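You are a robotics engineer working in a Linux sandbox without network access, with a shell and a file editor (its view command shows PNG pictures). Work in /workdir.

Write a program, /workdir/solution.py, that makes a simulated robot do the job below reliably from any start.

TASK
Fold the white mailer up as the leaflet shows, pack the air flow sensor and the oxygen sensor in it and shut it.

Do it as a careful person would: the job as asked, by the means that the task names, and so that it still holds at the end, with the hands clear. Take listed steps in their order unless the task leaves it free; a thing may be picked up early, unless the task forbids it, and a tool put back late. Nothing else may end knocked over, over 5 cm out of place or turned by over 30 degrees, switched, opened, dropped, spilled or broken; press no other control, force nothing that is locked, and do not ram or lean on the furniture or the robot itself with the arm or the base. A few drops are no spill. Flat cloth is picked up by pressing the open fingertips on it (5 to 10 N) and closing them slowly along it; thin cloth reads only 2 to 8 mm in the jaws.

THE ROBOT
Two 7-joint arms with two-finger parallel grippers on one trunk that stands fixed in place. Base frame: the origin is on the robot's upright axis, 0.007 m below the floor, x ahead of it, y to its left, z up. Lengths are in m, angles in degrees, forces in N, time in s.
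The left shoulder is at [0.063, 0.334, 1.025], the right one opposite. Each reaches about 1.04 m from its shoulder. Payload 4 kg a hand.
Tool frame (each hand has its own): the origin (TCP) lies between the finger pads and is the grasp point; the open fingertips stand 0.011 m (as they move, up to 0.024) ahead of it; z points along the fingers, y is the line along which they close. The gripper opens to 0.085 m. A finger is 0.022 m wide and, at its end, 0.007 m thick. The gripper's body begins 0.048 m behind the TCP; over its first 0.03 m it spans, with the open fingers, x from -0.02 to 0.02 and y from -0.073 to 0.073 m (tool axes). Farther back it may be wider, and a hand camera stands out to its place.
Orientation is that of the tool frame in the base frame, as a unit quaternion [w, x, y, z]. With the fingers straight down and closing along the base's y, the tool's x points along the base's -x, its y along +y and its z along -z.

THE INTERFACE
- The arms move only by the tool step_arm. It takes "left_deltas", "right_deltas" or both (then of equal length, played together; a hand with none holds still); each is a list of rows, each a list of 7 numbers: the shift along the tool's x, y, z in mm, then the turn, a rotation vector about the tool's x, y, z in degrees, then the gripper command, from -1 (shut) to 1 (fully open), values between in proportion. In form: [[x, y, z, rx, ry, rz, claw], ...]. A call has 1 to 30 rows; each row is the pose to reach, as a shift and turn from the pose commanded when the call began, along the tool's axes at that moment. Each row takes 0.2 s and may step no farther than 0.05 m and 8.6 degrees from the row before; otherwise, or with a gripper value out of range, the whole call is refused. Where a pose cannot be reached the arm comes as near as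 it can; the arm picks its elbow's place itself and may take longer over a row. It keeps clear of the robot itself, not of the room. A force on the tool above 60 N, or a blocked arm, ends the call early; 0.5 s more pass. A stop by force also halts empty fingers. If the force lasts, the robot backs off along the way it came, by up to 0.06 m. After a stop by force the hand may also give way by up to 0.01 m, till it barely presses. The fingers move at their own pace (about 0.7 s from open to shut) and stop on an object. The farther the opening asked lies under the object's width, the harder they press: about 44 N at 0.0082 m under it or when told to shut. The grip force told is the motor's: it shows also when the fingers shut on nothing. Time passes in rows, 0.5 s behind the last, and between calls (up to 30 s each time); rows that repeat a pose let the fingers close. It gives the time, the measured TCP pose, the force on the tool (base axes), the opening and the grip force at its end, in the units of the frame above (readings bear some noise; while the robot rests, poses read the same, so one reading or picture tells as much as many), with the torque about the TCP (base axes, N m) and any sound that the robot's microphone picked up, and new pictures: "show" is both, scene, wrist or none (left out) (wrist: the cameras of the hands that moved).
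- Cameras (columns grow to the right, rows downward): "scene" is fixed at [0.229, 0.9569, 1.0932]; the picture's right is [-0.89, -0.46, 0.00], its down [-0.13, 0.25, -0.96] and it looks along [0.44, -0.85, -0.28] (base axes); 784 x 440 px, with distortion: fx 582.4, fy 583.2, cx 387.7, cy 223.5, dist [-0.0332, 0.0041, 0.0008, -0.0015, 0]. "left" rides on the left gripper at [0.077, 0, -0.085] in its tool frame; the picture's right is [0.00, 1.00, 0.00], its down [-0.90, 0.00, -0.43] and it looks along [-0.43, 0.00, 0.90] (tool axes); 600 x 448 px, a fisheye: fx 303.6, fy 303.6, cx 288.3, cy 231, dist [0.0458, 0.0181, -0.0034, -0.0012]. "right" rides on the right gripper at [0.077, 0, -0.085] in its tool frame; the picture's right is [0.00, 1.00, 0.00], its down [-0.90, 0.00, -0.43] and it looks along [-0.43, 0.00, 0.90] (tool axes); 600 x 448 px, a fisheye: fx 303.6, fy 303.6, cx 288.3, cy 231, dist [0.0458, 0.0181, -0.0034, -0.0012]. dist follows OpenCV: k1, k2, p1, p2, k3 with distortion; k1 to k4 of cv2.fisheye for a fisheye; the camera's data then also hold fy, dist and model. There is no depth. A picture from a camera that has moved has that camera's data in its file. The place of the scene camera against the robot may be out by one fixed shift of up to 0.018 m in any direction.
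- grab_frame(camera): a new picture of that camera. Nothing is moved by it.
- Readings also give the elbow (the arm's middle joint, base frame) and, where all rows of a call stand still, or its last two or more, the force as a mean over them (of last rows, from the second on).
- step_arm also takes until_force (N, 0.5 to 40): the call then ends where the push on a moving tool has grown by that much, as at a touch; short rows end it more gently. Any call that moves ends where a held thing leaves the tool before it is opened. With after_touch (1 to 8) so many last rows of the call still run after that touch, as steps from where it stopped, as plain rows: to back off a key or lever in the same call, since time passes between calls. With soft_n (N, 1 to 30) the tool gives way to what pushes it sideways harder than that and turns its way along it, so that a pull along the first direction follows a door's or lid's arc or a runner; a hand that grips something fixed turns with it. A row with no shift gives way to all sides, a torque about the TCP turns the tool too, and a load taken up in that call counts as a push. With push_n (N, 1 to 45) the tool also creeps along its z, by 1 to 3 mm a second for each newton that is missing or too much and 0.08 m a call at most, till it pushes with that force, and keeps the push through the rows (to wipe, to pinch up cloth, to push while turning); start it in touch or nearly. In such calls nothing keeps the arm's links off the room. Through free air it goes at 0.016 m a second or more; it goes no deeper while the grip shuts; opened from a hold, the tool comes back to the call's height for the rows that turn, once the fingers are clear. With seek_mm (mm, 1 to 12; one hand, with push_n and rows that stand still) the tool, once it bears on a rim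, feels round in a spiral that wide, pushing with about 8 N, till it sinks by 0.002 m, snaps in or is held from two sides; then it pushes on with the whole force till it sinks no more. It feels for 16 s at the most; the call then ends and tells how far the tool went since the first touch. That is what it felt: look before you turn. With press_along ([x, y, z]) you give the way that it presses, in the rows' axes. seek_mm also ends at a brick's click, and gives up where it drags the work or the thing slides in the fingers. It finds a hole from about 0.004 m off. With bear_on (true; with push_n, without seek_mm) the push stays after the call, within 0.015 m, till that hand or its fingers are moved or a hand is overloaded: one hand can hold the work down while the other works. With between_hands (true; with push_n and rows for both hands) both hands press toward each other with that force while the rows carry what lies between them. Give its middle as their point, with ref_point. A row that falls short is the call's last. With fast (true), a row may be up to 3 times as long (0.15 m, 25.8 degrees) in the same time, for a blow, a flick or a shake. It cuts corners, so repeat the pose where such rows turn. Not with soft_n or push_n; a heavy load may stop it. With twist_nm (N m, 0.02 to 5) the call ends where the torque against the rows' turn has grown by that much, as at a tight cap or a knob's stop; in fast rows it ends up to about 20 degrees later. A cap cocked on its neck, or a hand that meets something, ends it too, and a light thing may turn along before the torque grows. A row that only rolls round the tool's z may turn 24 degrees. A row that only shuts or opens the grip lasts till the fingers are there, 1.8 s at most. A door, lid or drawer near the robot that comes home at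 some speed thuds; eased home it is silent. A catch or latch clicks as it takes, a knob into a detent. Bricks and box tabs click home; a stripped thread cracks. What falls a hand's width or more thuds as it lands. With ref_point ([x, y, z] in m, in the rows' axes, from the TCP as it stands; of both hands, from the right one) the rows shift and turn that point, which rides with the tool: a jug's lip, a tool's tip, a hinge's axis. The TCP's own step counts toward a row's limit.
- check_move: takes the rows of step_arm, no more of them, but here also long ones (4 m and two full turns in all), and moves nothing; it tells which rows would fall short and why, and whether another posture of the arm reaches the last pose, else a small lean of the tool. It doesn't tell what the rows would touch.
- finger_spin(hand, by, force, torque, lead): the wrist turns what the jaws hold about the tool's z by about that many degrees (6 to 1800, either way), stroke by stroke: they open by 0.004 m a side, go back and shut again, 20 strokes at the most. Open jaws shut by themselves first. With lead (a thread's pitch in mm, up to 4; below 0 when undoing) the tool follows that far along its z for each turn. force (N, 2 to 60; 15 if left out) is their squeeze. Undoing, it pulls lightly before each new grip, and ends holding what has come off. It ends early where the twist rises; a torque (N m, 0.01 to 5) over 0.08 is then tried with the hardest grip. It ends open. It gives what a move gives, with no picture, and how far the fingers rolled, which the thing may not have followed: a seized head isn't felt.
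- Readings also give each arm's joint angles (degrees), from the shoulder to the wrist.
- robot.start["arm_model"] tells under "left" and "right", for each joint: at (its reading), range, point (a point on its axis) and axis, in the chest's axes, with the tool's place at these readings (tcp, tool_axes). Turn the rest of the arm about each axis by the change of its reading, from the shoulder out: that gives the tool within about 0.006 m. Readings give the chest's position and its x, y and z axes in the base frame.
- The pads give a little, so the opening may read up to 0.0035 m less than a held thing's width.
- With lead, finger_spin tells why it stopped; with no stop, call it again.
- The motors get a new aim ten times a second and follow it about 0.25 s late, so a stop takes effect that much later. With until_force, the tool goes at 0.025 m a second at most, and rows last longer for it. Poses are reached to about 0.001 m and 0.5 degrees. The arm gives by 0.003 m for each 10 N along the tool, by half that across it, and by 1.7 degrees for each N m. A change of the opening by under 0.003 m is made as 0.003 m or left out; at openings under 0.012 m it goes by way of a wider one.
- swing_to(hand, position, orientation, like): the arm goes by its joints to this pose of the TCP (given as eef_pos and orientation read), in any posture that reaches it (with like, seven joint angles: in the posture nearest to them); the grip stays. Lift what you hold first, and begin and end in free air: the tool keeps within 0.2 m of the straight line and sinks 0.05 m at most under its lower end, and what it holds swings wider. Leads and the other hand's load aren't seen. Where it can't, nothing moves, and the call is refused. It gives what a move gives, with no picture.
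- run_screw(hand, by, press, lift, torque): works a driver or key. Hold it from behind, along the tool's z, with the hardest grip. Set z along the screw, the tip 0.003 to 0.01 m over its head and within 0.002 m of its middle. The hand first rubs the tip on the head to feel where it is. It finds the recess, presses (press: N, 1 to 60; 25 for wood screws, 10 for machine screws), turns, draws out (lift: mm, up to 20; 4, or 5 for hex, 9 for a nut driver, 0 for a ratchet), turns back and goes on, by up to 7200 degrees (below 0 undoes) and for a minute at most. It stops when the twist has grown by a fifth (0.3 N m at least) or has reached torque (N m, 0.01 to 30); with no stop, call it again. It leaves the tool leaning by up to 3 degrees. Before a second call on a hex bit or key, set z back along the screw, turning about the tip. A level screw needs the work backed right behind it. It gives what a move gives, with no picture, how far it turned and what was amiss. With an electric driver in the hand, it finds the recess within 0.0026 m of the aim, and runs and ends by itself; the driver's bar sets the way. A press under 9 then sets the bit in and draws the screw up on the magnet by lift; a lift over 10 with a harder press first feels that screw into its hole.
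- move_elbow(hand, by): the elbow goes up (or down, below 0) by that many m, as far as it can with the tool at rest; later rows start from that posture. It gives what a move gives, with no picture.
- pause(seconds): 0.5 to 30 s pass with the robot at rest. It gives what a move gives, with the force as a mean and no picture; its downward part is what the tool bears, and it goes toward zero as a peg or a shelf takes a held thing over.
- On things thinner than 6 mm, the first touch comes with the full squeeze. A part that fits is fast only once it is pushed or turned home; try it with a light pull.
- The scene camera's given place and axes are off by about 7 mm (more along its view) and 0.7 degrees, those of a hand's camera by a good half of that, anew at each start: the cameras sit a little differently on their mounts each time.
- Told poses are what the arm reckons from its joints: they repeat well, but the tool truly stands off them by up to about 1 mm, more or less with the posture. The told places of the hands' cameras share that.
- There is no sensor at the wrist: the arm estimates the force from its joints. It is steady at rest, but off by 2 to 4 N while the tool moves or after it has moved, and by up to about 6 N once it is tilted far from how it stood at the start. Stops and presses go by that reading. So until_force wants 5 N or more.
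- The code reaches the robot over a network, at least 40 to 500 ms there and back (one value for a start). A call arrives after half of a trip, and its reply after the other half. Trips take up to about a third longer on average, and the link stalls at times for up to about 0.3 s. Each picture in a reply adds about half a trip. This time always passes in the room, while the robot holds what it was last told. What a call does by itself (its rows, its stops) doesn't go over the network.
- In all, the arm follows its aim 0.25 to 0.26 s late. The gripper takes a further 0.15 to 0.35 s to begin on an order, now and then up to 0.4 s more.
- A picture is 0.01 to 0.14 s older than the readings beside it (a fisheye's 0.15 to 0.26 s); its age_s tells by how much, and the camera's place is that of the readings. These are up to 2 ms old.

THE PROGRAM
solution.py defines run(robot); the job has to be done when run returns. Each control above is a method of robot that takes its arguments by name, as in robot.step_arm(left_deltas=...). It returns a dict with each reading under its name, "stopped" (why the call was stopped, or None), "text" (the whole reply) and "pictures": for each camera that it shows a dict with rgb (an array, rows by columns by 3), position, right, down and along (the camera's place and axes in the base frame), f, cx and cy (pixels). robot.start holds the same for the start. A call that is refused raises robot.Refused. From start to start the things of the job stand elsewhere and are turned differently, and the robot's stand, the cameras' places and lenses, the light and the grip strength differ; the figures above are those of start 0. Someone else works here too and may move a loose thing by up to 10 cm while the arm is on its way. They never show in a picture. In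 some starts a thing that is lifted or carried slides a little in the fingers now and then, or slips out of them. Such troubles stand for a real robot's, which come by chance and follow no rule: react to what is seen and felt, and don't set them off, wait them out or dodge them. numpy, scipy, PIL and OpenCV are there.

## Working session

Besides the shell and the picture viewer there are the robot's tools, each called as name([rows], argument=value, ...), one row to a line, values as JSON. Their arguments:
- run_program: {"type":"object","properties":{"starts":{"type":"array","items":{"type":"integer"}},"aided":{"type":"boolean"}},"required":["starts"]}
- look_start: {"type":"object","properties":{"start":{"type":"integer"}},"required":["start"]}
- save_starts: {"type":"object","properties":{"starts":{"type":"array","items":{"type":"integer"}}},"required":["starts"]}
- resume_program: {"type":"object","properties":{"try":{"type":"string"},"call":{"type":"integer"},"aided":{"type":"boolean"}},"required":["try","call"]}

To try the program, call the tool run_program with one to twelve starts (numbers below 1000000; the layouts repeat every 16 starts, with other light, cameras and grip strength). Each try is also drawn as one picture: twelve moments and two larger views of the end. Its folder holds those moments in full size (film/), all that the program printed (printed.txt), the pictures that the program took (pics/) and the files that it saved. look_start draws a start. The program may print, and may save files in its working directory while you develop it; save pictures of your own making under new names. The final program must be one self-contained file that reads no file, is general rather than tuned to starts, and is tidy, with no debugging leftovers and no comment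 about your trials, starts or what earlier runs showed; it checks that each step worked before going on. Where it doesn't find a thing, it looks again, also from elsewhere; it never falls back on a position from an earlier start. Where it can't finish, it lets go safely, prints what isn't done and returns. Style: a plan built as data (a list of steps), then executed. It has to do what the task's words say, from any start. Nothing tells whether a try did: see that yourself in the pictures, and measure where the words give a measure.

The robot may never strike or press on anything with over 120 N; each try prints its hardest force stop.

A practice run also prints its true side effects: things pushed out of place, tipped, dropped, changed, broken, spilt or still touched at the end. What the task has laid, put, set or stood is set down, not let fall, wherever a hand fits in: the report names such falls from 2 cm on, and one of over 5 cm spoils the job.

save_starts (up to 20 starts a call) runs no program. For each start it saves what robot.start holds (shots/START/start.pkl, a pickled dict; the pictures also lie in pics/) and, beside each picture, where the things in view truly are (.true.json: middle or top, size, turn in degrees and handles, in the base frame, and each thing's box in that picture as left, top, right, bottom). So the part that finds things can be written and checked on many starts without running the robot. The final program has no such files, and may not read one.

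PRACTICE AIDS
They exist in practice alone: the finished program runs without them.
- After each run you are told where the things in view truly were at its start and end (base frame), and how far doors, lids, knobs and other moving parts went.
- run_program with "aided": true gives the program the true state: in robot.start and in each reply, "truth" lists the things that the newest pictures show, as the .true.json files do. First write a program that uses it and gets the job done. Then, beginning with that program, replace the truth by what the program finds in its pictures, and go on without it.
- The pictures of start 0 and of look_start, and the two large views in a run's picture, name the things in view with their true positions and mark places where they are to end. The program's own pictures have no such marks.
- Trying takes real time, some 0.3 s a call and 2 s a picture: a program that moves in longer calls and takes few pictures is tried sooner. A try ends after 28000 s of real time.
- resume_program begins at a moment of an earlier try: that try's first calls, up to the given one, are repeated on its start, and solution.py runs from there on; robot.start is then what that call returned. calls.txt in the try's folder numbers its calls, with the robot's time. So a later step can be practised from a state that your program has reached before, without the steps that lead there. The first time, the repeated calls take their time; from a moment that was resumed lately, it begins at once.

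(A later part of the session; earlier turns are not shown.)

run_program(starts=[28,29,30,31,32,33,34,35,36,37,38,39], aided=true)

```text
start 28: the program ran to its end; ended at 560 s after 238 calls; force stops 0; side effects: return box right inner is still touched; picture: runs/047_start28/film.png
truly, at the start (base frame, m): white mailer middle [0.633, 0.043, 0.744], turned 144.0 degrees; air flow sensor middle [0.767, -0.412, 0.751], turned -71.0 degrees; white mailer inside top [0.63, 0.04, 0.745], turned 144.0 degrees; oxygen sensor middle [0.49, 0.348, 0.753], turned -9.0 degrees; white mailer right inner wall middle [0.49, 0.146, 0.744], turned to -0.0 degrees (shut 90.0, open 0.0); white mailer right wall top middle [0.515, 0.128, 0.744], turned to -0.0 degrees (shut 90.0, open 0.0); white mailer right front ear middle [0.596, 0.167, 0.744], turned to -0.0 degrees (shut 90.0, open 0.0); white mailer right outer wall middle [0.541, 0.109, 0.744], turned to -0.0 degrees (shut 90.0, open 0.0); white mailer right back ear middle [0.503, 0.039, 0.744], turned to 0.0 degrees (shut 90.0, open 0.0); white mailer front wall middle [0.68, 0.108, 0.744], turned to 0.0 degrees (shut 90.0, open 0.0); white mailer right lid wing middle [0.464, -0.032, 0.744], turned to 0.0 degrees (shut 90.0, open 0.0); white mailer back wall middle [0.586, -0.022, 0.744], turned to -0.0 degrees (shut 90.0, open 0.0); white mailer lid middle [0.54, -0.086, 0.744], turned to -0.0 degrees (shut 90.0, open 0.0); white mailer left front ear middle [0.762, 0.048, 0.744], turned to -0.0 degrees (shut 90.0, open 0.0); white mailer left outer wall middle [0.724, -0.022, 0.744], turned to -0.0 degrees (shut 90.0, open 0.0); white mailer left back ear middle [0.67, -0.081, 0.744],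 turned to 0.0 degrees (shut 90.0, open 0.0)
truly, at the end (base frame, m): white mailer middle [0.649, -0.067, 0.744], turned -122.0 degrees; air flow sensor middle [0.688, -0.417, 0.751], turned -82.0 degrees; white mailer inside top [0.653, -0.069, 0.745], turned -122.0 degrees; oxygen sensor middle [0.484, 0.388, 0.753], turned -39.0 degrees; white mailer right inner wall middle [0.556, -0.216, 0.744], turned to 0.3 degrees (shut 90.0, open 0.0); white mailer right wall top middle [0.573, -0.19, 0.744], turned to 0.1 degrees (shut 90.0, open 0.0); white mailer right outer wall middle [0.59, -0.162, 0.744], turned to -0.5 degrees (shut 90.0, open 0.0); white mailer right front ear middle [0.577, -0.117, 0.775], turned to 86.8 degrees (shut 90.0, open 0.0); white mailer right back ear middle [0.644, -0.16, 0.779], turned to 84.9 degrees (shut 90.0, open 0.0); white mailer right lid wing middle [0.686, -0.199, 0.84], turned to -1.2 degrees (shut 90.0, open 0.0); white mailer left front ear middle [0.66, 0.046, 0.772], turned to 15.2 degrees (shut 90.0, open 0.0); white mailer left inner wall middle [0.743, 0.083, 0.744], turned to 0.2 degrees (shut 90.0, open 0.0); white mailer front wall middle [0.601, -0.037, 0.772], turned to 79.7 degrees (shut 90.0, open 0.0); white mailer left wall top middle [0.726, 0.056, 0.744], turned to -0.2 degrees (shut 90.0, open 0.0); white mailer back wall middle [0.704, -0.101, 0.77], turned to 62.5 degrees (shut 90.0, open 0.0); white mailer left outer wall middle [0.709, 0.029, 0.744], turned to 0.3 degrees (shut 90.0, open 0.0)
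truly, parts that move: white mailer right inner wall turns from 90 (shut) to 0 (open) degrees: -0 at the start, -0 to 0.3 on the way, 0.3 at the end; white mailer right wall top turns from 90 (shut) to 0 (open) degrees: -0 at the start, -0.2 to 0.3 on the way, 0.1 at the end; white mailer right front ear turns from 90 (shut) to 0 (open) degrees: -0 at the start, -1.6 to 147.5 on the way, 86.8 at the end; white mailer right outer wall turns from 90 (shut) to 0 (open) degrees: -0 at the start, -0.6 to 0.4 on the way, -0.5 at the end; white mailer right back ear turns from 90 (shut) to 0 (open) degrees: 0 at the start, -1.4 to 145.7 on the way, 84.9 at the end; white mailer front wall turns from 90 (shut) to 0 (open) degrees: 0 at the start, 0 to 135.1 on the way, 79.7 at the end; white mailer right lid wing turns from 90 (shut) to 0 (open) degrees: 0 at the start, -1.3 to 11.6 on the way, -1.2 at the end; white mailer back wall turns from 90 (shut) to 0 (open) degrees: -0 at the start, -0 to 80.5 on the way, 62.5 at the end
Trouble in the step 'fold the left ears in': the left front ear does not stay in
Trouble in the step 'fold the left ears in': a hand was held up on its way (the left hand fell short)
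Trouble in the step 'fold the left ears in': a hand was held up on its way (the left hand fell short)
Trouble in the step 'fold the left ears in': a hand was held up on its way (the left hand fell short)

start 29: the program ran to its end; ended at 818 s after 400 calls; force stops 0; side effects: none; picture: runs/047_start29/film.png
truly, at the start (base frame, m): white mailer middle [0.622, -0.294, 0.733], turned -9.0 degrees; air flow sensor middle [0.546, -0.469, 0.741], turned 123.0 degrees; white mailer inside top [0.622, -0.291, 0.735], turned -9.0 degrees; oxygen sensor middle [0.637, 0.16, 0.743], turned 47.0 degrees; white mailer left lid wing middle [0.556, -0.122, 0.733], turned to 0.0 degrees (shut 90.0, open 0.0); white mailer left front ear middle [0.508, -0.356, 0.733], turned to -0.0 degrees (shut 90.0, open 0.0); white mailer front wall middle [0.609, -0.374, 0.733], turned to 0.0 degrees (shut 90.0, open 0.0); white mailer left back ear middle [0.533, -0.2, 0.733], turned to 0.0 degrees (shut 90.0, open 0.0); white mailer left inner wall middle [0.448, -0.266, 0.733], turned to -0.0 degrees (shut 90.0, open 0.0); white mailer right front ear middle [0.71, -0.389, 0.733], turned to -0.0 degrees (shut 90.0, open 0.0); white mailer tuck flap middle [0.66, -0.063, 0.733], turned to -0.0 degrees (shut 90.0, open 0.0); white mailer left wall top middle [0.479, -0.271, 0.733], turned to -0.0 degrees (shut 90.0, open 0.0); white mailer left outer wall middle [0.511, -0.276, 0.733], turned to -0.0 degrees (shut 90.0, open 0.0); white mailer lid middle [0.648, -0.137, 0.733], turned to -0.0 degrees (shut 90.0, open 0.0); white mailer back wall middle [0.635, -0.215, 0.733], turned to -0.0 degrees (shut 90.0, open 0.0); white mailer right outer wall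 middle [0.733, -0.313, 0.733], turned to -0.0 degrees (shut 90.0, open 0.0)
truly, at the end (base frame, m): white mailer middle [0.554, -0.002, 0.733], turned -91.0 degrees; white mailer left wall top middle [0.555, 0.078, 0.791], turned to 92.1 degrees (shut 90.0, open 0.0); white mailer right wall top middle [0.553, -0.082, 0.791], turned to 92.5 degrees (shut 90.0, open 0.0); white mailer left outer wall middle [0.555, 0.081, 0.763], turned to 89.5 degrees (shut 90.0, open 0.0); white mailer right outer wall middle [0.553, -0.086, 0.763], turned to 89.5 degrees (shut 90.0, open 0.0); white mailer left inner wall middle [0.555, 0.074, 0.763], turned to 87.1 degrees (shut 90.0, open 0.0); white mailer left lid wing middle [0.556, 0.068, 0.768], turned to 94.8 degrees (shut 90.0, open 0.0); white mailer right inner wall middle [0.553, -0.079, 0.763], turned to 86.8 degrees (shut 90.0, open 0.0); white mailer right lid wing middle [0.554, -0.072, 0.768], turned to 96.6 degrees (shut 90.0, open 0.0); white mailer lid middle [0.554, -0.002, 0.789], turned to 91.5 degrees (shut 90.0, open 0.0); white mailer tuck flap middle [0.505, -0.002, 0.762], turned to 88.1 degrees (shut 90.0, open 0.0); white mailer back wall middle [0.605, -0.003, 0.762], turned to 90.8 degrees (shut 90.0, open 0.0); white mailer front wall middle [0.502, -0.002, 0.762], turned to 89.5 degrees (shut 90.0, open 0.0)
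truly, parts that move: white mailer left lid wing turns from 90 (shut) to 0 (open) degrees: 0 at the start, 0 to 163.5 on the way, 94.8 at the end; white mailer left front ear turns from 90 (shut) to 0 (open) degrees: -0 at the start, -2.3 to 155.7 on the way, 89.4 at the end; white mailer front wall turns from 90 (shut) to 0 (open) degrees: 0 at the start, 0 to 135.6 on the way, 89.5 at the end; white mailer left back ear turns from 90 (shut) to 0 (open) degrees: 0 at the start, -1.9 to 153.5 on the way, 89.4 at the end; white mailer left inner wall turns from 90 (shut) to 0 (open) degrees: -0 at the start, -0 to 105 on the way, 87.1 at the end; white mailer right front ear turns from 90 (shut) to 0 (open) degrees: -0 at the start, -2.3 to 151.8 on the way, 89.4 at the end; white mailer tuck flap turns from 90 (shut) to 0 (open) degrees: -0 at the start, -0 to 112.6 on the way, 88.1 at the end; white mailer left wall top turns from 90 (shut) to 0 (open) degrees: -0 at the start, -0.3 to 99.5 on the way, 92.1 at the end

start 30: the program ran to its end; ended at 1005 s after 484 calls; force stops 0; side effects: none; picture: runs/047_start30/film.png
truly, at the start (base frame, m): white mailer middle [0.642, -0.181, 0.734], turned 31.0 degrees; air flow sensor middle [0.74, -0.378, 0.742], turned 105.0 degrees; white mailer inside top [0.64, -0.177, 0.736], turned 31.0 degrees; oxygen sensor middle [0.703, 0.193, 0.744], turned -160.0 degrees; white mailer tuck flap middle [0.52, 0.02, 0.734], turned to -0.0 degrees (shut 90.0, open 0.0); white mailer lid middle [0.559, -0.045, 0.734], turned to -0.0 degrees (shut 90.0, open 0.0); white mailer left lid wing middle [0.479, -0.093, 0.734], turned to 0.0 degrees (shut 90.0, open 0.0); white mailer right lid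 wing middle [0.638, 0.004, 0.734], turned to 0.0 degrees (shut 90.0, open 0.0); white mailer back wall middle [0.6, -0.112, 0.734], turned to -0.0 degrees (shut 90.0, open 0.0); white mailer left back ear middle [0.514, -0.167, 0.734], turned to 0.0 degrees (shut 90.0, open 0.0); white mailer right back ear middle [0.688, -0.06, 0.734], turned to 0.0 degrees (shut 90.0, open 0.0)
truly, at the end (base frame, m): white mailer right wall top middle [0.561, -0.073, 0.792], turned to 93.8 degrees (shut 90.0, open 0.0); white mailer left wall top middle [0.557, 0.088, 0.793], turned to 86.0 degrees (shut 90.0, open 0.0); white mailer right outer wall middle [0.561, -0.076, 0.764], turned to 89.5 degrees (shut 90.0, open 0.0); white mailer left outer wall middle [0.557, 0.091, 0.764], turned to 89.5 degrees (shut 90.0, open 0.0); white mailer right inner wall middle [0.56, -0.069, 0.764], turned to 85.5 degrees (shut 90.0, open 0.0); white mailer right lid wing middle [0.561, -0.062, 0.769], turned to 97.4 degrees (shut 90.0, open 0.0); white mailer left inner wall middle [0.557, 0.084, 0.765], turned to 93.3 degrees (shut 90.0, open 0.0); white mailer lid middle [0.559, 0.008, 0.79], turned to 91.5 degrees (shut 90.0, open 0.0); white mailer back wall middle [0.61, 0.009, 0.763], turned to 91.1 degrees (shut 90.0, open 0.0); white mailer front wall middle [0.507, 0.006, 0.763], turned to 89.3 degrees (shut 90.0, open 0.0)
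truly, parts that move: white mailer tuck flap turns from 90 (shut) to 0 (open) degrees: -0 at the start, -0 to 116.1 on the way, 88.1 at the end; white mailer lid turns from 90 (shut) to 0 (open) degrees: -0 at the start, -1.8 to 91.5 on the way, 91.5 at the end; white mailer left lid wing turns from 90 (shut) to 0 (open) degrees: 0 at the start, -1.2 to 162.1 on the way, 96.2 at the end; white mailer right lid wing turns from 90 (shut) to 0 (open) degrees: 0 at the start, -0.2 to 164.1 on the way, 97.4 at the end; white mailer back wall turns from 90 (shut) to 0 (open) degrees: -0 at the start, -0 to 91.1 on the way, 91.1 at the end; white mailer left back ear turns from 90 (shut) to 0 (open) degrees: 0 at the start, -1.7 to 148.8 on the way, 89.4 at the end; white mailer right back ear turns from 90 (shut) to 0 (open) degrees: 0 at the start, -1.4 to 143.4 on the way, 89.5 at the end; white mailer left front ear turns from 90 (shut) to 0 (open) degrees: -0 at the start, -2.1 to 148.7 on the way, 89.4 at the end
Trouble in the step 'roll the left side over its ears': the front and back wall do not come upright
Trouble in the step 'pack the air flow sensor': the fingers missed the air flow sensor

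start 31: the program ran to its end; ended at 843 s after 404 calls; force stops 0; side effects: none; picture: runs/047_start31/film.png
truly, at the start (base frame, m): white mailer middle [0.633, 0.034, 0.734], turned 174.0 degrees; air flow sensor middle [0.579, -0.407, 0.742], turned -94.0 degrees; white mailer inside top [0.633, 0.03, 0.736], turned 174.0 degrees; oxygen sensor middle [0.662, 0.229, 0.744], turned -103.0 degrees; white mailer tuck flap middle [0.608, -0.199, 0.734], turned to -0.0 degrees (shut 90.0, open 0.0); white mailer right lid wing middle [0.523, -0.115, 0.734], turned to 0.0 degrees (shut 90.0, open 0.0); white mailer lid middle [0.616, -0.125, 0.734], turned to -0.0 degrees (shut 90.0, open 0.0); white mailer right front ear middle [0.54, 0.124, 0.734], turned to -0.0 degrees (shut 90.0, open 0.0); white mailer left lid wing middle [0.708, -0.135, 0.734], turned to 0.0 degrees (shut 90.0, open 0.0); white mailer right inner wall middle [0.458, 0.053, 0.734], turned to -0.0 degrees (shut 90.0, open 0.0); white mailer right wall top middle [0.489, 0.05, 0.734], turned to -0.0 degrees (shut 90.0, open 0.0); white mailer right outer wall middle [0.521, 0.046, 0.734], turned to -0.0 degrees (shut 90.0, open 0.0); white mailer front wall middle [0.642, 0.114, 0.734], turned to 0.0 degrees (shut 90.0, open 0.0); white mailer back wall middle [0.624, -0.046, 0.734], turned to -0.0 degrees (shut 90.0, open 0.0); white mailer right back ear middle [0.523, -0.034, 0.734], turned to 0.0 degrees (shut 90.0, open 0.0); white mailer left back ear middle [0.726, -0.056, 0.734], turned to 0.0 degrees (shut 90.0, open 0.0)
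truly, at the end (base frame, m): white mailer left wall top middle [0.556, 0.08, 0.793], turned to 89.5 degrees (shut 90.0, open 0.0); white mailer right wall top middle [0.557, -0.081, 0.793], turned to 90.2 degrees (shut 90.0, open 0.0); white mailer left outer wall middle [0.555, 0.083, 0.764], turned to 89.5 degrees (shut 90.0, open 0.0); white mailer right outer wall middle [0.558, -0.084, 0.764], turned to 89.5 degrees (shut 90.0, open 0.0); white mailer left inner wall middle [0.556, 0.076, 0.764], turned to 89.7 degrees (shut 90.0, open 0.0); white mailer left lid wing middle [0.557, 0.069, 0.769], turned to 96.7 degrees (shut 90.0, open 0.0); white mailer right inner wall middle [0.557, -0.077, 0.764], turned to 89.1 degrees (shut 90.0, open 0.0); white mailer right lid wing middle [0.559, -0.07, 0.769], turned to 97.5 degrees (shut 90.0, open 0.0); white mailer lid middle [0.557, -0.001, 0.79], turned to 91.5 degrees (shut 90.0, open 0.0); white mailer back wall middle [0.607, 0.0, 0.764], turned to 91.1 degrees (shut 90.0, open 0.0); white mailer front wall middle [0.505, -0.001, 0.763], turned to 89.3 degrees (shut 90.0, open 0.0)
truly, parts that move: white mailer tuck flap turns from 90 (shut) to 0 (open) degrees: -0 at the start, -0.7 to 109.7 on the way, 88.1 at the end; white mailer right lid wing turns from 90 (shut) to 0 (open) degrees: 0 at the start, -1.2 to 164.2 on the way, 97.5 at the end; white mailer lid turns from 90 (shut) to 0 (open) degrees: -0 at the start, -1.2 to 91.5 on the way, 91.5 at the end; white mailer right front ear turns from 90 (shut) to 0 (open) degrees: -0 at the start, -0 to 147.7 on the way, 89.4 at the end; white mailer left lid wing turns from 90 (shut) to 0 (open) degrees: 0 at the start, -0.8 to 163.4 on the way, 96.7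 at the end; white mailer right inner wall turns from 90 (shut) to 0 (open) degrees: -0 at the start, -0 to 105.3 on the way, 89.1 at the end; white mailer right wall top turns from 90 (shut) to 0 (open) degrees: -0 at the start, -0.2 to 99.5 on the way, 90.2 at the end; white mailer right outer wall turns from 90 (shut) to 0 (open) degrees: -0 at the start, -0 to 90.4 on the way, 89.5 at the end

start 32: the program ran to its end; ended at 939 s after 411 calls; force stops 0; side effects: none; picture: runs/047_start32/film.png
truly, at the start (base frame, m): white mailer middle [0.538, 0.216, 0.749], turned -48.0 degrees; air flow sensor middle [0.629, -0.16, 0.756], turned 28.0 degrees; white mailer inside top [0.541, 0.219, 0.75], turned -48.0 degrees; oxygen sensor middle [0.621, 0.55, 0.758], turned -50.0 degrees; white mailer left lid wing middle [0.593, 0.392, 0.749], turned to 0.0 degrees (shut 90.0, open 0.0); white mailer right front ear middle [0.548, 0.087, 0.749], turned to -0.0 degrees (shut 90.0, open 0.0); white mailer front wall middle [0.478, 0.162, 0.749], turned to 0.0 degrees (shut 90.0, open 0.0); white mailer left back ear middle [0.527, 0.345, 0.749], turned to 0.0 degrees (shut 90.0, open 0.0); white mailer left inner wall middle [0.419, 0.346, 0.749], turned to -0.0 degrees (shut 90.0, open 0.0); white mailer left wall top middle [0.44, 0.323, 0.749], turned to -0.0 degrees (shut 90.0, open 0.0); white mailer left front ear middle [0.41, 0.238, 0.749], turned to -0.0 degrees (shut 90.0, open 0.0); white mailer left outer wall middle [0.462, 0.299, 0.749], turned to -0.0 degrees (shut 90.0, open 0.0); white mailer tuck flap middle [0.711, 0.374, 0.749], turned to -0.0 degrees (shut 90.0, open 0.0); white mailer lid middle [0.655, 0.324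, 0.749], turned to -0.0 degrees (shut 90.0, open 0.0); white mailer right outer wall middle [0.614, 0.133, 0.749], turned to -0.0 degrees (shut 90.0, open 0.0); white mailer right wall top middle [0.635, 0.109, 0.749], turned to -0.0 degrees (shut 90.0, open 0.0)
truly, at the end (base frame, m): white mailer right wall top middle [0.554, -0.079, 0.806], turned to 93.9 degrees (shut 90.0, open 0.0); white mailer left wall top middle [0.551, 0.081, 0.807], turned to 90.4 degrees (shut 90.0, open 0.0); white mailer right outer wall middle [0.554, -0.083, 0.778], turned to 89.5 degrees (shut 90.0, open 0.0); white mailer left outer wall middle [0.551, 0.084, 0.778], turned to 89.5 degrees (shut 90.0, open 0.0); white mailer right inner wall middle [0.554, -0.076, 0.778], turned to 85.4 degrees (shut 90.0, open 0.0); white mailer right lid wing middle [0.555, -0.069, 0.783], turned to 96.8 degrees (shut 90.0, open 0.0); white mailer left inner wall middle [0.551, 0.077, 0.778], turned to 88.9 degrees (shut 90.0, open 0.0); white mailer left lid wing middle [0.552, 0.07, 0.783], turned to 97.5 degrees (shut 90.0, open 0.0); white mailer lid middle [0.553, 0.001, 0.804], turned to 91.5 degrees (shut 90.0, open 0.0); white mailer back wall middle [0.603, 0.002, 0.778], turned to 91.1 degrees (shut 90.0, open 0.0); white mailer front wall middle [0.501, 0.0, 0.777], turned to 89.3 degrees (shut 90.0, open 0.0); leaflet middle [0.979, 0.27, 0.88], turned -90.0 degrees
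truly, parts that move: white mailer left lid wing turns from 90 (shut) to 0 (open) degrees: 0 at the start, 0 to 163.7 on the way, 97.5 at the end; white mailer right front ear turns from 90 (shut) to 0 (open) degrees: -0 at the start, -1.2 to 150.2 on the way, 89.4 at the end; white mailer front wall turns from 90 (shut) to 0 (open) degrees: 0 at the start, 0 to 134.9 on the way, 89.3 at the end; white mailer left back ear turns from 90 (shut) to 0 (open) degrees: 0 at the start, -1.2 to 152.2 on the way, 89.5 at the end; white mailer left inner wall turns from 90 (shut) to 0 (open) degrees: -0 at the start, -0 to 106.6 on the way, 88.9 at the end; white mailer left wall top turns from 90 (shut) to 0 (open) degrees: -0 at the start, -0.3 to 98.8 on the way, 90.4 at the end; white mailer left front ear turns from 90 (shut) to 0 (open) degrees: -0 at the start, -1.2 to 157.8 on the way, 89.4 at the end; white mailer left outer wall turns from 90 (shut) to 0 (open) degrees: -0 at the start, -0 to 90.4 on the way, 89.5 at the end
Trouble in the step 'pack the oxygen sensor': the oxygen sensor slipped out of the fingers

start 33: the program ran to its end; ended at 979 s after 407 calls; force stops 0; side effects: none; picture: runs/047_start33/film.png
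truly, at the start (base frame, m): white mailer middle [0.625, -0.139, 0.751], turned 21.0 degrees; air flow sensor middle [0.682, -0.414, 0.759], turned -133.0 degrees; white mailer inside top [0.623, -0.136, 0.752], turned 21.0 degrees; oxygen sensor middle [0.851, 0.069, 0.76], turned -122.0 degrees; white mailer left front ear middle [0.558, -0.25, 0.751], turned to -0.0 degrees (shut 90.0, open 0.0); white mailer tuck flap middle [0.539, 0.079, 0.751], turned to -0.0 degrees (shut 90.0, open 0.0); white mailer left inner wall middle [0.461, -0.204, 0.751], turned to -0.0 degrees (shut 90.0, open 0.0); white mailer left lid wing middle [0.48, -0.024, 0.751], turned to 0.0 degrees (shut 90.0, open 0.0); white mailer left wall top middle [0.49, -0.192, 0.751], turned to -0.0 degrees (shut 90.0, open 0.0); white mailer lid middle [0.567, 0.009, 0.751], turned to -0.0 degrees (shut 90.0, open 0.0); white mailer left outer wall middle [0.52, -0.18, 0.751], turned to -0.0 degrees (shut 90.0, open 0.0); white mailer left back ear middle [0.501, -0.103, 0.751], turned to 0.0 degrees (shut 90.0, open 0.0); white mailer front wall middle [0.654, -0.214, 0.751], turned to 0.0 degrees (shut 90.0, open 0.0); white mailer right lid wing middle [0.653, 0.043, 0.751], turned to 0.0 degrees (shut 90.0, open 0.0); white mailer back wall middle [0.595, -0.064, 0.751], turned to -0.0 degrees (shut 90.0, open 0.0); white mailer right back ear middle [0.691, -0.028, 0.751], turned to 0.0 degrees (shut 90.0, open 0.0)
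truly, at the end (base frame, m): white mailer right wall top middle [0.579, -0.081, 0.809], turned to 88.6 degrees (shut 90.0, open 0.0); white mailer left wall top middle [0.578, 0.079, 0.809], turned to 86.3 degrees (shut 90.0, open 0.0); white mailer right outer wall middle [0.579, -0.085, 0.78], turned to 89.5 degrees (shut 90.0, open 0.0); white mailer left outer wall middle [0.578, 0.082, 0.78], turned to 89.5 degrees (shut 90.0, open 0.0); white mailer right inner wall middle [0.579, -0.078, 0.781], turned to 90.7 degrees (shut 90.0, open 0.0); white mailer right lid wing middle [0.58, -0.071, 0.786], turned to 95.9 degrees (shut 90.0, open 0.0); white mailer left inner wall middle [0.578, 0.075, 0.781], turned to 93.0 degrees (shut 90.0, open 0.0); white mailer lid middle [0.579, -0.001, 0.807], turned to 91.5 degrees (shut 90.0, open 0.0); white mailer back wall middle [0.629, -0.001, 0.78], turned to 91.1 degrees (shut 90.0, open 0.0); white mailer front wall middle [0.527, -0.001, 0.78], turned to 89.3 degrees (shut 90.0, open 0.0)
truly, parts that move: white mailer left front ear turns from 90 (shut) to 0 (open) degrees: -0 at the start, -1.1 to 152.8 on the way, 89.4 at the end; white mailer tuck flap turns from 90 (shut) to 0 (open) degrees: -0 at the start, -0 to 116.5 on the way, 88.1 at the end; white mailer left inner wall turns from 90 (shut) to 0 (open) degrees: -0 at the start, -0 to 108.9 on the way, 93 at the end; white mailer left lid wing turns from 90 (shut) to 0 (open) degrees: 0 at the start, -0.2 to 165.8 on the way, 96.8 at the end; white mailer left wall top turns from 90 (shut) to 0 (open) degrees: -0 at the start, -0.2 to 98.4 on the way, 86.3 at the end; white mailer lid turns from 90 (shut) to 0 (open) degrees: -0 at the start, -2.4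 to 91.5 on the way, 91.5 at the end; white mailer left outer wall turns from 90 (shut) to 0 (open) degrees: -0 at the start, -0.1 to 90.4 on the way, 89.5 at the end; white mailer left back ear turns from 90 (shut) to 0 (open) degrees: 0 at the start, -1.3 to 149.3 on the way, 89.4 at the end

start 34: the program ran to its end; ended at 750 s after 388 calls; force stops 0; side effects: none; picture: runs/047_start34/film.png
truly, at the start (base frame, m): white mailer middle [0.618, -0.078, 0.744], turned -102.0 degrees; air flow sensor middle [0.535, -0.387, 0.752], turned 153.0 degrees; white mailer inside top [0.622, -0.079, 0.746], turned -102.0 degrees; oxygen sensor middle [0.491, 0.224, 0.754], turned -114.0 degrees; white mailer right front ear middle [0.519, -0.162, 0.744], turned to -0.0 degrees (shut 90.0, open 0.0); white mailer right inner wall middle [0.582, -0.251, 0.744], turned to -0.0 degrees (shut 90.0, open 0.0); white mailer right wall top middle [0.588, -0.22, 0.744], turned to -0.0 degrees (shut 90.0, open 0.0); white mailer right outer wall middle [0.595, -0.188, 0.744], turned to -0.0 degrees (shut 90.0, open 0.0); white mailer front wall middle [0.539, -0.062, 0.744], turned to 0.0 degrees (shut 90.0, open 0.0); white mailer right back ear middle [0.674, -0.195, 0.744], turned to 0.0 degrees (shut 90.0, open 0.0); white mailer left front ear middle [0.561, 0.038, 0.744], turned to -0.0 degrees (shut 90.0, open 0.0); white mailer back wall middle [0.697, -0.095, 0.744], turned to -0.0 degrees (shut 90.0, open 0.0); white mailer right lid wing middle [0.755, -0.202, 0.744], turned to 0.0 degrees (shut 90.0, open 0.0); white mailer left inner wall middle [0.654, 0.094, 0.744], turned to -0.0 degrees (shut 90.0, open 0.0); white mailer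 left wall top middle [0.647, 0.064, 0.744], turned to -0.0 degrees (shut 90.0, open 0.0); white mailer left outer wall middle [0.641, 0.032, 0.744], turned to -0.0 degrees (shut 90.0, open 0.0)
truly, at the end (base frame, m): white mailer left wall top middle [0.544, 0.081, 0.803], turned to 88.8 degrees (shut 90.0, open 0.0); white mailer right wall top middle [0.544, -0.08, 0.802], turned to 90.2 degrees (shut 90.0, open 0.0); white mailer left outer wall middle [0.544, 0.084, 0.774], turned to 89.5 degrees (shut 90.0, open 0.0); white mailer right outer wall middle [0.544, -0.083, 0.774], turned to 89.5 degrees (shut 90.0, open 0.0); white mailer left inner wall middle [0.544, 0.077, 0.774], turned to 90.5 degrees (shut 90.0, open 0.0); white mailer right inner wall middle [0.544, -0.076, 0.774], turned to 89.1 degrees (shut 90.0, open 0.0); white mailer right lid wing middle [0.545, -0.069, 0.779], turned to 96.6 degrees (shut 90.0, open 0.0); white mailer left lid wing middle [0.545, 0.07, 0.779], turned to 97.6 degrees (shut 90.0, open 0.0); white mailer lid middle [0.544, 0.001, 0.8], turned to 91.4 degrees (shut 90.0, open 0.0); white mailer back wall middle [0.595, 0.001, 0.774], turned to 91.1 degrees (shut 90.0, open 0.0); white mailer front wall middle [0.492, 0.001, 0.773], turned to 89.3 degrees (shut 90.0, open 0.0)
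truly, parts that move: white mailer right front ear turns from 90 (shut) to 0 (open) degrees: -0 at the start, -1.1 to 151.2 on the way, 89.4 at the end; white mailer right inner wall turns from 90 (shut) to 0 (open) degrees: -0 at the start, -0.1 to 107.1 on the way, 89.1 at the end; white mailer right wall top turns from 90 (shut) to 0 (open) degrees: -0 at the start, -0.2 to 99.3 on the way, 90.2 at the end; white mailer right outer wall turns from 90 (shut) to 0 (open) degrees: -0 at the start, -0 to 90.4 on the way, 89.5 at the end; white mailer front wall turns from 90 (shut) to 0 (open) degrees: 0 at the start, 0 to 134.8 on the way, 89.3 at the end; white mailer right back ear turns from 90 (shut) to 0 (open) degrees: 0 at the start, -1.3 to 150.6 on the way, 89.5 at the end; white mailer left front ear turns from 90 (shut) to 0 (open) degrees: -0 at the start, -1.1 to 155.5 on the way, 89.4 at the end; white mailer back wall turns from 90 (shut) to 0 (open) degrees: -0 at the start, -0 to 91.1 on the way, 91.1 at the end

start 35: the program ran to its end; ended at 887 s after 430 calls; force stops 0; side effects: none; picture: runs/047_start35/film.png
truly, at the start (base frame, m): white mailer middle [0.633, -0.245, 0.746], turned 151.0 degrees; air flow sensor middle [0.749, -0.493, 0.753], turned 176.0 degrees; white mailer inside top [0.631, -0.249, 0.747], turned 151.0 degrees; oxygen sensor middle [0.716, 0.068, 0.755], turned -27.0 degrees; white mailer right front ear middle [0.582, -0.127, 0.746], turned to -0.0 degrees (shut 90.0, open 0.0); white mailer right inner wall middle [0.479, -0.16, 0.746], turned to -0.0 degrees (shut 90.0, open 0.0); white mailer right wall top middle [0.507, -0.175, 0.746], turned to -0.0 degrees (shut 90.0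, open 0.0); white mailer right outer wall middle [0.535, -0.191, 0.746], turned to -0.0 degrees (shut 90.0, open 0.0); white mailer front wall middle [0.672, -0.175, 0.746], turned to 0.0 degrees (shut 90.0, open 0.0); white mailer right back ear middle [0.506, -0.265, 0.746], turned to 0.0 degrees (shut 90.0, open 0.0)
truly, at the end (base frame, m): white mailer left wall top middle [0.554, 0.08, 0.804], turned to 90.1 degrees (shut 90.0, open 0.0); white mailer right wall top middle [0.552, -0.08, 0.804], turned to 90.7 degrees (shut 90.0, open 0.0); white mailer left outer wall middle [0.554, 0.084, 0.775], turned to 89.5 degrees (shut 90.0, open 0.0); white mailer left inner wall middle [0.554, 0.077, 0.775], turned to 89.2 degrees (shut 90.0, open 0.0); white mailer right outer wall middle [0.552, -0.083, 0.775], turned to 89.5 degrees (shut 90.0, open 0.0); white mailer left lid wing middle [0.555, 0.069, 0.78], turned to 98.2 degrees (shut 90.0, open 0.0); white mailer right inner wall middle [0.552, -0.076, 0.775], turned to 88.6 degrees (shut 90.0, open 0.0); white mailer right lid wing middle [0.553, -0.069, 0.78], turned to 97.2 degrees (shut 90.0, open 0.0); white mailer lid middle [0.553, 0.0, 0.801], turned to 91.4 degrees (shut 90.0, open 0.0); white mailer back wall middle [0.604, -0.001, 0.775], turned to 91.2 degrees (shut 90.0, open 0.0); white mailer tuck flap middle [0.504, 0.001, 0.774], turned to 88.1 degrees (shut 90.0, open 0.0); white mailer front wall middle [0.501, 0.001, 0.774], turned to 89.2 degrees (shut 90.0, open 0.0)
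truly, parts that move: white mailer right front ear turns from 90 (shut) to 0 (open) degrees: -0 at the start, -2 to 150.5 on the way, 89.4 at the end; white mailer right inner wall turns from 90 (shut) to 0 (open) degrees: -0 at the start, -0 to 106.8 on the way, 88.6 at the end; white mailer right wall top turns from 90 (shut) to 0 (open) degrees: -0 at the start, -0.2 to 99.1 on the way, 90.7 at the end; white mailer right outer wall turns from 90 (shut) to 0 (open) degrees: -0 at the start, -0 to 90.4 on the way, 89.5 at the end; white mailer front wall turns from 90 (shut) to 0 (open) degrees: 0 at the start, 0 to 135.4 on the way, 89.2 at the end; white mailer right back ear turns from 90 (shut) to 0 (open) degrees: 0 at the start, -1.4 to 146.7 on the way, 89.5 at the end; white mailer tuck flap turns from 90 (shut) to 0 (open) degrees: -0 at the start, -0 to 116.5 on the way, 88.1 at the end; white mailer left lid wing turns from 90 (shut) to 0 (open) degrees: 0 at the start, 0 to 164.8 on the way, 98.2 at the end
Trouble in the step 'move the oxygen sensor out of the way': the fingers missed the oxygen sensor

start 36: the program ran to its end; ended at 722 s after 371 calls; force stops 0; side effects: none; picture: runs/047_start36/film.png
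truly, at the start (base frame, m): white mailer middle [0.642, 0.197, 0.744], turned -96.0 degrees; air flow sensor middle [0.855, -0.153, 0.752], turned 172.0 degrees; white mailer inside top [0.646, 0.197, 0.746], turned -96.0 degrees; oxygen sensor middle [0.742, 0.478, 0.754], turned 96.0 degrees; white mailer left front ear middle [0.573, 0.307, 0.744], turned to -0.0 degrees (shut 90.0, open 0.0); white mailer left wall top middle [0.656, 0.341, 0.744], turned to -0.0 degrees (shut 90.0, open 0.0); white mailer left inner wall middle [0.659, 0.373, 0.744], turned to -0.0 degrees (shut 90.0, open 0.0); white mailer left outer wall middle [0.653, 0.309, 0.744], turned to -0.0 degrees (shut 90.0, open 0.0); white mailer front wall middle [0.562, 0.205, 0.744], turned to 0.0 degrees (shut 90.0, open 0.0); white mailer left back ear middle [0.731, 0.291, 0.744], turned to 0.0 degrees (shut 90.0, open 0.0); white mailer right front ear middle [0.553, 0.103, 0.744], turned to -0.0 degrees (shut 90.0, open 0.0); white mailer back wall middle [0.722, 0.189, 0.744], turned to -0.0 degrees (shut 90.0, open 0.0); white mailer right outer wall middle [0.631, 0.085, 0.744], turned to -0.0 degrees (shut 90.0, open 0.0); white mailer left lid wing middle [0.81, 0.274, 0.744], turned to 0.0 degrees (shut 90.0, open 0.0); white mailer right wall top middle [0.628, 0.053, 0.744], turned to -0.0 degrees (shut 90.0, open 0.0); white mailer right back ear middle [0.711, 0.088, 0.744], turned to 0.0 degrees (shut 90.0, open 0.0)
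truly, at the end (base frame, m): white mailer right wall top middle [0.593, -0.08, 0.803], turned to 88.4 degrees (shut 90.0, open 0.0); white mailer left wall top middle [0.595, 0.08, 0.803], turned to 85.9 degrees (shut 90.0, open 0.0); white mailer right outer wall middle [0.593, -0.084, 0.774], turned to 89.5 degrees (shut 90.0, open 0.0); white mailer left outer wall middle [0.595, 0.083, 0.774], turned to 89.5 degrees (shut 90.0, open 0.0); white mailer right inner wall middle [0.594, -0.077, 0.775], turned to 90.9 degrees (shut 90.0, open 0.0); white mailer left inner wall middle [0.595, 0.076, 0.775], turned to 93.4 degrees (shut 90.0, open 0.0); white mailer right lid wing middle [0.595, -0.07, 0.779], turned to 96.1 degrees (shut 90.0, open 0.0); white mailer left lid wing middle [0.596, 0.07, 0.779], turned to 96.1 degrees (shut 90.0, open 0.0); white mailer lid middle [0.595, 0.0, 0.8], turned to 91.4 degrees (shut 90.0, open 0.0); white mailer front wall middle [0.542, 0.0, 0.773], turned to 89.2 degrees (shut 90.0, open 0.0); white mailer back wall middle [0.645, -0.001, 0.774], turned to 91.2 degrees (shut 90.0, open 0.0)
truly, parts that move: white mailer left front ear turns from 90 (shut) to 0 (open) degrees: -0 at the start, -0.2 to 155 on the way, 89.4 at the end; white mailer left wall top turns from 90 (shut) to 0 (open) degrees: -0 at the start, -0.2 to 99.3 on the way, 85.9 at the end; white mailer left inner wall turns from 90 (shut) to 0 (open) degrees: -0 at the start, -0 to 110.5 on the way, 93.4 at the end; white mailer left outer wall turns from 90 (shut) to 0 (open) degrees: -0 at the start, -0 to 90.4 on the way, 89.5 at the end; white mailer front wall turns from 90 (shut) to 0 (open) degrees: 0 at the start, 0 to 134.2 on the way, 89.2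 at the end; white mailer left back ear turns from 90 (shut) to 0 (open) degrees: 0 at the start, -1.2 to 148.5 on the way, 89.4 at the end; white mailer right front ear turns from 90 (shut) to 0 (open) degrees: -0 at the start, -0 to 149.9 on the way, 89.4 at the end; white mailer back wall turns from 90 (shut) to 0 (open) degrees: -0 at the start, -0 to 91.2 on the way, 91.2 at the end

start 37: the program ran to its end; ended at 965 s after 440 calls; force stops 0; side effects: none; picture: runs/047_start37/film.png
truly, at the start (base frame, m): white mailer middle [0.534, -0.099, 0.751], turned -41.0 degrees; air flow sensor middle [0.585, -0.396, 0.759], turned -116.0 degrees; white mailer inside top [0.537, -0.096, 0.752], turned -41.0 degrees; oxygen sensor middle [0.795, 0.18, 0.76], turned 176.0 degrees; white mailer right front ear middle [0.56, -0.226, 0.751], turned to -0.0 degrees (shut 90.0, open 0.0); white mailer front wall middle [0.482, -0.16, 0.751], turned to 0.0 degrees (shut 90.0, open 0.0); white mailer right wall top middle [0.644, -0.194, 0.751], turned to -0.0 degrees (shut 90.0, open 0.0); white mailer right inner wall middle [0.668, -0.214, 0.751], turned to -0.0 degrees (shut 90.0, open 0.0); white mailer right outer wall middle [0.62, -0.173, 0.751], turned to -0.0 degrees (shut 90.0, open 0.0); white mailer left front ear middle [0.405, -0.092, 0.751], turned to -0.0 degrees (shut 90.0, open 0.0); white mailer right back ear middle [0.664, -0.106, 0.751], turned to 0.0 degrees (shut 90.0, open 0.0); white mailer back wall middle [0.587, -0.038, 0.751], turned to -0.0 degrees (shut 90.0, open 0.0); white mailer left outer wall middle [0.449, -0.026, 0.751], turned to -0.0 degrees (shut 90.0, open 0.0); white mailer left wall top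 middle [0.425, -0.005, 0.751], turned to -0.0 degrees (shut 90.0, open 0.0)
truly, at the end (base frame, m): white mailer left wall top middle [0.554, 0.082, 0.809], turned to 88.9 degrees (shut 90.0, open 0.0); white mailer right wall top middle [0.556, -0.079, 0.809], turned to 93.4 degrees (shut 90.0, open 0.0); white mailer left outer wall middle [0.554, 0.085, 0.78], turned to 89.5 degrees (shut 90.0, open 0.0); white mailer right outer wall middle [0.556, -0.082, 0.78], turned to 89.5 degrees (shut 90.0, open 0.0); white mailer left inner wall middle [0.554, 0.078, 0.781], turned to 90.4 degrees (shut 90.0, open 0.0); white mailer left lid wing middle [0.555, 0.072, 0.786], turned to 95.4 degrees (shut 90.0, open 0.0); white mailer right inner wall middle [0.556, -0.075, 0.78], turned to 85.9 degrees (shut 90.0, open 0.0); white mailer right lid wing middle [0.557, -0.068, 0.786], turned to 95.6 degrees (shut 90.0, open 0.0); white mailer lid middle [0.556, 0.002, 0.807], turned to 90.8 degrees (shut 90.0, open 0.0); white mailer back wall middle [0.606, 0.002, 0.78], turned to 91.1 degrees (shut 90.0, open 0.0); white mailer front wall middle [0.503, 0.001, 0.78], turned to 89.3 degrees (shut 90.0, open 0.0); leaflet middle [0.964, -0.092, 0.882], turned -91.0 degrees
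truly, parts that move: white mailer right front ear turns from 90 (shut) to 0 (open) degrees: -0 at the start, -3.4 to 146 on the way, 89.4 at the end; white mailer front wall turns from 90 (shut) to 0 (open) degrees: 0 at the start, 0 to 136.3 on the way, 89.3 at the end; white mailer right wall top turns from 90 (shut) to 0 (open) degrees: -0 at the start, -0.2 to 99.4 on the way, 93.4 at the end; white mailer right inner wall turns from 90 (shut) to 0 (open) degrees: -0 at the start, -0 to 110 on the way, 85.9 at the end; white mailer right outer wall turns from 90 (shut) to 0 (open) degrees: -0 at the start, -0 to 90.4 on the way, 89.5 at the end; white mailer left front ear turns from 90 (shut) to 0 (open) degrees: -0 at the start, -3.4 to 154.4 on the way, 89.4 at the end; white mailer right back ear turns from 90 (shut) to 0 (open) degrees: 0 at the start, -1.4 to 146.3 on the way, 89.5 at the end; white mailer back wall turns from 90 (shut) to 0 (open) degrees: -0 at the start, -0 to 91.1 on the way, 91.1 at the end
Trouble in the step 'move the oxygen sensor out of the way': the fingers landed on the oxygen sensor
Trouble in the step 'pack the oxygen sensor': the oxygen sensor slipped out of the fingers
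Trouble in the step 'pack the oxygen sensor': the oxygen sensor slipped out of the fingers

start 38: the program ran to its end; ended at 737 s after 372 calls; force stops 0; side effects: none; picture: runs/047_start38/film.png
truly, at the start (base frame, m): white mailer middle [0.588, -0.051, 0.747], turned -108.0 degrees; air flow sensor middle [0.634, -0.397, 0.754], turned -173.0 degrees; white mailer inside top [0.592, -0.052, 0.748], turned -108.0 degrees; oxygen sensor middle [0.715, 0.13, 0.756], turned -38.0 degrees; white mailer left front ear middle [0.544, 0.071, 0.747], turned to -0.0 degrees (shut 90.0, open 0.0); white mailer left inner wall middle [0.642, 0.117, 0.747], turned to -0.0 degrees (shut 90.0, open 0.0); white mailer left wall top middle [0.632, 0.087, 0.747], turned to -0.0 degrees (shut 90.0, open 0.0); white mailer right inner wall middle [0.534, -0.219, 0.747], turned to -0.0 degrees (shut 90.0, open 0.0); white mailer left outer wall middle [0.622, 0.056, 0.747], turned to -0.0 degrees (shut 90.0, open 0.0); white mailer right wall top middle [0.544, -0.189, 0.747], turned to -0.0 degrees (shut 90.0, open 0.0); white mailer right outer wall middle [0.554, -0.158, 0.747], turned to -0.0 degrees (shut 90.0, open 0.0); white mailer right front ear middle [0.481, -0.124, 0.747], turned to -0.0 degrees (shut 90.0, open 0.0); white mailer front wall middle [0.512, -0.026, 0.747], turned to 0.0 degrees (shut 90.0, open 0.0); white mailer right back ear middle [0.632, -0.173, 0.747], turned to 0.0 degrees (shut 90.0, open 0.0); white mailer left back ear middle [0.694, 0.022, 0.747], turned to 0.0 degrees (shut 90.0, open 0.0); white mailer right lid wing middle [0.712, -0.188, 0.747], turned to 0.0 degrees (shut 90.0, open 0.0)
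truly, at the end (base frame, m): white mailer left wall top middle [0.554, 0.08, 0.805], turned to 91.2 degrees (shut 90.0, open 0.0); white mailer right wall top middle [0.559, -0.08, 0.805], turned to 88.2 degrees (shut 90.0, open 0.0); white mailer left outer wall middle [0.554, 0.083, 0.776], turned to 89.5 degrees (shut 90.0, open 0.0); white mailer right outer wall middle [0.559, -0.084, 0.776], turned to 89.5 degrees (shut 90.0, open 0.0); white mailer left inner wall middle [0.554, 0.076, 0.776], turned to 88.1 degrees (shut 90.0, open 0.0); white mailer left lid wing middle [0.556, 0.069, 0.782], turned to 96.6 degrees (shut 90.0, open 0.0); white mailer right inner wall middle [0.559, -0.077, 0.777], turned to 91.1 degrees (shut 90.0, open 0.0); white mailer right lid wing middle [0.56, -0.07, 0.782], turned to 96.3 degrees (shut 90.0, open 0.0); white mailer lid middle [0.557, 0.0, 0.803], turned to 91.5 degrees (shut 90.0, open 0.0); white mailer front wall middle [0.505, -0.002, 0.775], turned to 89.4 degrees (shut 90.0, open 0.0); white mailer back wall middle [0.608, 0.001, 0.776], turned to 91.0 degrees (shut 90.0, open 0.0)
truly, parts that move: white mailer left front ear turns from 90 (shut) to 0 (open) degrees: -0 at the start, -1.1 to 156.2 on the way, 89.5 at the end; white mailer left inner wall turns from 90 (shut) to 0 (open) degrees: -0 at the start, -0 to 107.2 on the way, 88.1 at the end; white mailer left wall top turns from 90 (shut) to 0 (open) degrees: -0 at the start, -0.3 to 99.4 on the way, 91.2 at the end; white mailer right inner wall turns from 90 (shut) to 0 (open) degrees: -0 at the start, -0 to 108.2 on the way, 91.1 at the end; white mailer left outer wall turns from 90 (shut) to 0 (open) degrees: -0 at the start, -0 to 90.4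 on the way, 89.5 at the end; white mailer right wall top turns from 90 (shut) to 0 (open) degrees: -0 at the start, -0.2 to 99.3 on the way, 88.2 at the end; white mailer right outer wall turns from 90 (shut) to 0 (open) degrees: -0 at the start, -0 to 90.4 on the way, 89.5 at the end; white mailer right front ear turns from 90 (shut) to 0 (open) degrees: -0 at the start, -1.1 to 148.7 on the way, 89.4 at the end

start 39: the program ran to its end; ended at 437 s after 238 calls; force stops 0; side effects: none; picture: runs/047_start39/film.png
truly, at the start (base frame, m): white mailer middle [0.6, -0.201, 0.75], turned -45.0 degrees; air flow sensor middle [0.639, -0.452, 0.757], turned -138.0 degrees; white mailer inside top [0.603, -0.198, 0.751], turned -45.0 degrees; oxygen sensor middle [0.522, 0.091, 0.759], turned -165.0 degrees; white mailer front wall middle [0.544, -0.258, 0.75], turned to 0.0 degrees (shut 90.0, open 0.0); white mailer left front ear middle [0.472, -0.185, 0.75], turned to -0.0 degrees (shut 90.0, open 0.0); white mailer right front ear middle [0.617, -0.329, 0.75], turned to -0.0 degrees (shut 90.0, open 0.0); white mailer left outer wall middle [0.52, -0.122, 0.75], turned to -0.0 degrees (shut 90.0, open 0.0); white mailer left wall top middle [0.497, -0.099, 0.75], turned to -0.0 degrees (shut 90.0, open 0.0); white mailer right outer wall middle [0.68, -0.28, 0.75], turned to -0.0 degrees (shut 90.0, open 0.0); white mailer left inner wall middle [0.475, -0.077, 0.75], turned to -0.0 degrees (shut 90.0, open 0.0); white mailer right wall top middle [0.703, -0.303, 0.75], turned to -0.0 degrees (shut 90.0, open 0.0)
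truly, at the end (base frame, m): white mailer middle [0.493, 0.022, 0.75], turned -53.0 degrees; air flow sensor middle [0.639, -0.452, 0.757], turned -138.0 degrees; white mailer inside top [0.497, 0.024, 0.751], turned -53.0 degrees; oxygen sensor middle [0.572, 0.38, 0.759], turned -135.0 degrees; white mailer left lid wing middle [0.48, 0.128, 0.856], turned to 0.9 degrees (shut 90.0, open 0.0); white mailer tuck flap middle [0.526, 0.046, 0.93], turned to -1.4 degrees (shut 90.0, open 0.0); white mailer lid middle [0.536, 0.053, 0.856], turned to 20.6 degrees (shut 90.0, open 0.0); white mailer left back ear middle [0.474, 0.106, 0.781], turned to 91.7 degrees (shut 90.0, open 0.0); white mailer right inner wall middle [0.599, -0.12, 0.751], turned to 0.2 degrees (shut 90.0, open 0.0); white mailer right front ear middle [0.517, -0.07, 0.781], turned to 70.6 degrees (shut 90.0, open 0.0); white mailer right lid wing middle [0.591, -0.022, 0.856], turned to 1.3 degrees (shut 90.0, open 0.0); white mailer right wall top middle [0.58, -0.095, 0.75], turned to 0.4 degrees (shut 90.0, open 0.0); white mailer back wall middle [0.539, 0.056, 0.778], turned to 79.5 degrees (shut 90.0, open 0.0); white mailer right outer wall middle [0.561, -0.069, 0.75], turned to 0.6 degrees (shut 90.0, open 0.0); white mailer left wall top middle [0.407, 0.138, 0.75], turned to -0.2 degrees (shut 90.0, open 0.0); white mailer right back ear middle [0.57, -0.024, 0.781], turned to 84.3 degrees (shut 90.0, open 0.0)
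truly, parts that move: white mailer front wall turns from 90 (shut) to 0 (open) degrees: 0 at the start, 0 to 134.6 on the way, 79.2 at the end; white mailer left front ear turns from 90 (shut) to 0 (open) degrees: -0 at the start, -0.7 to 155.4 on the way, 84 at the end; white mailer right front ear turns from 90 (shut) to 0 (open) degrees: -0 at the start, -0.7 to 150.4 on the way, 70.6 at the end; white mailer left outer wall turns from 90 (shut) to 0 (open) degrees: -0 at the start, -0.1 to 2.6 on the way, 0.1 at the end; white mailer left wall top turns from 90 (shut) to 0 (open) degrees: -0 at the start, -0.2 to 5.7 on the way, -0.2 at the end; white mailer right outer wall turns from 90 (shut) to 0 (open) degrees: -0 at the start, -0 to 3.5 on the way, 0.6 at the end; white mailer left inner wall turns from 90 (shut) to 0 (open) degrees: -0 at the start, -0 to 5 on the way, 0.1 at the end; white mailer right wall top turns from 90 (shut) to 0 (open) degrees: -0 at the start, -0.2 to 0.4 on the way, 0.4 at the end
Trouble in the step 'roll the left side over its ears': the left side does not close over its ears
Trouble in the step 'roll the left side over its ears': the mailer does not look as it should
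Trouble in the step 'roll the left side over its ears': the mailer does not look as it should
Trouble in the step 'roll the left side over its ears': the mailer does not look as it should
```

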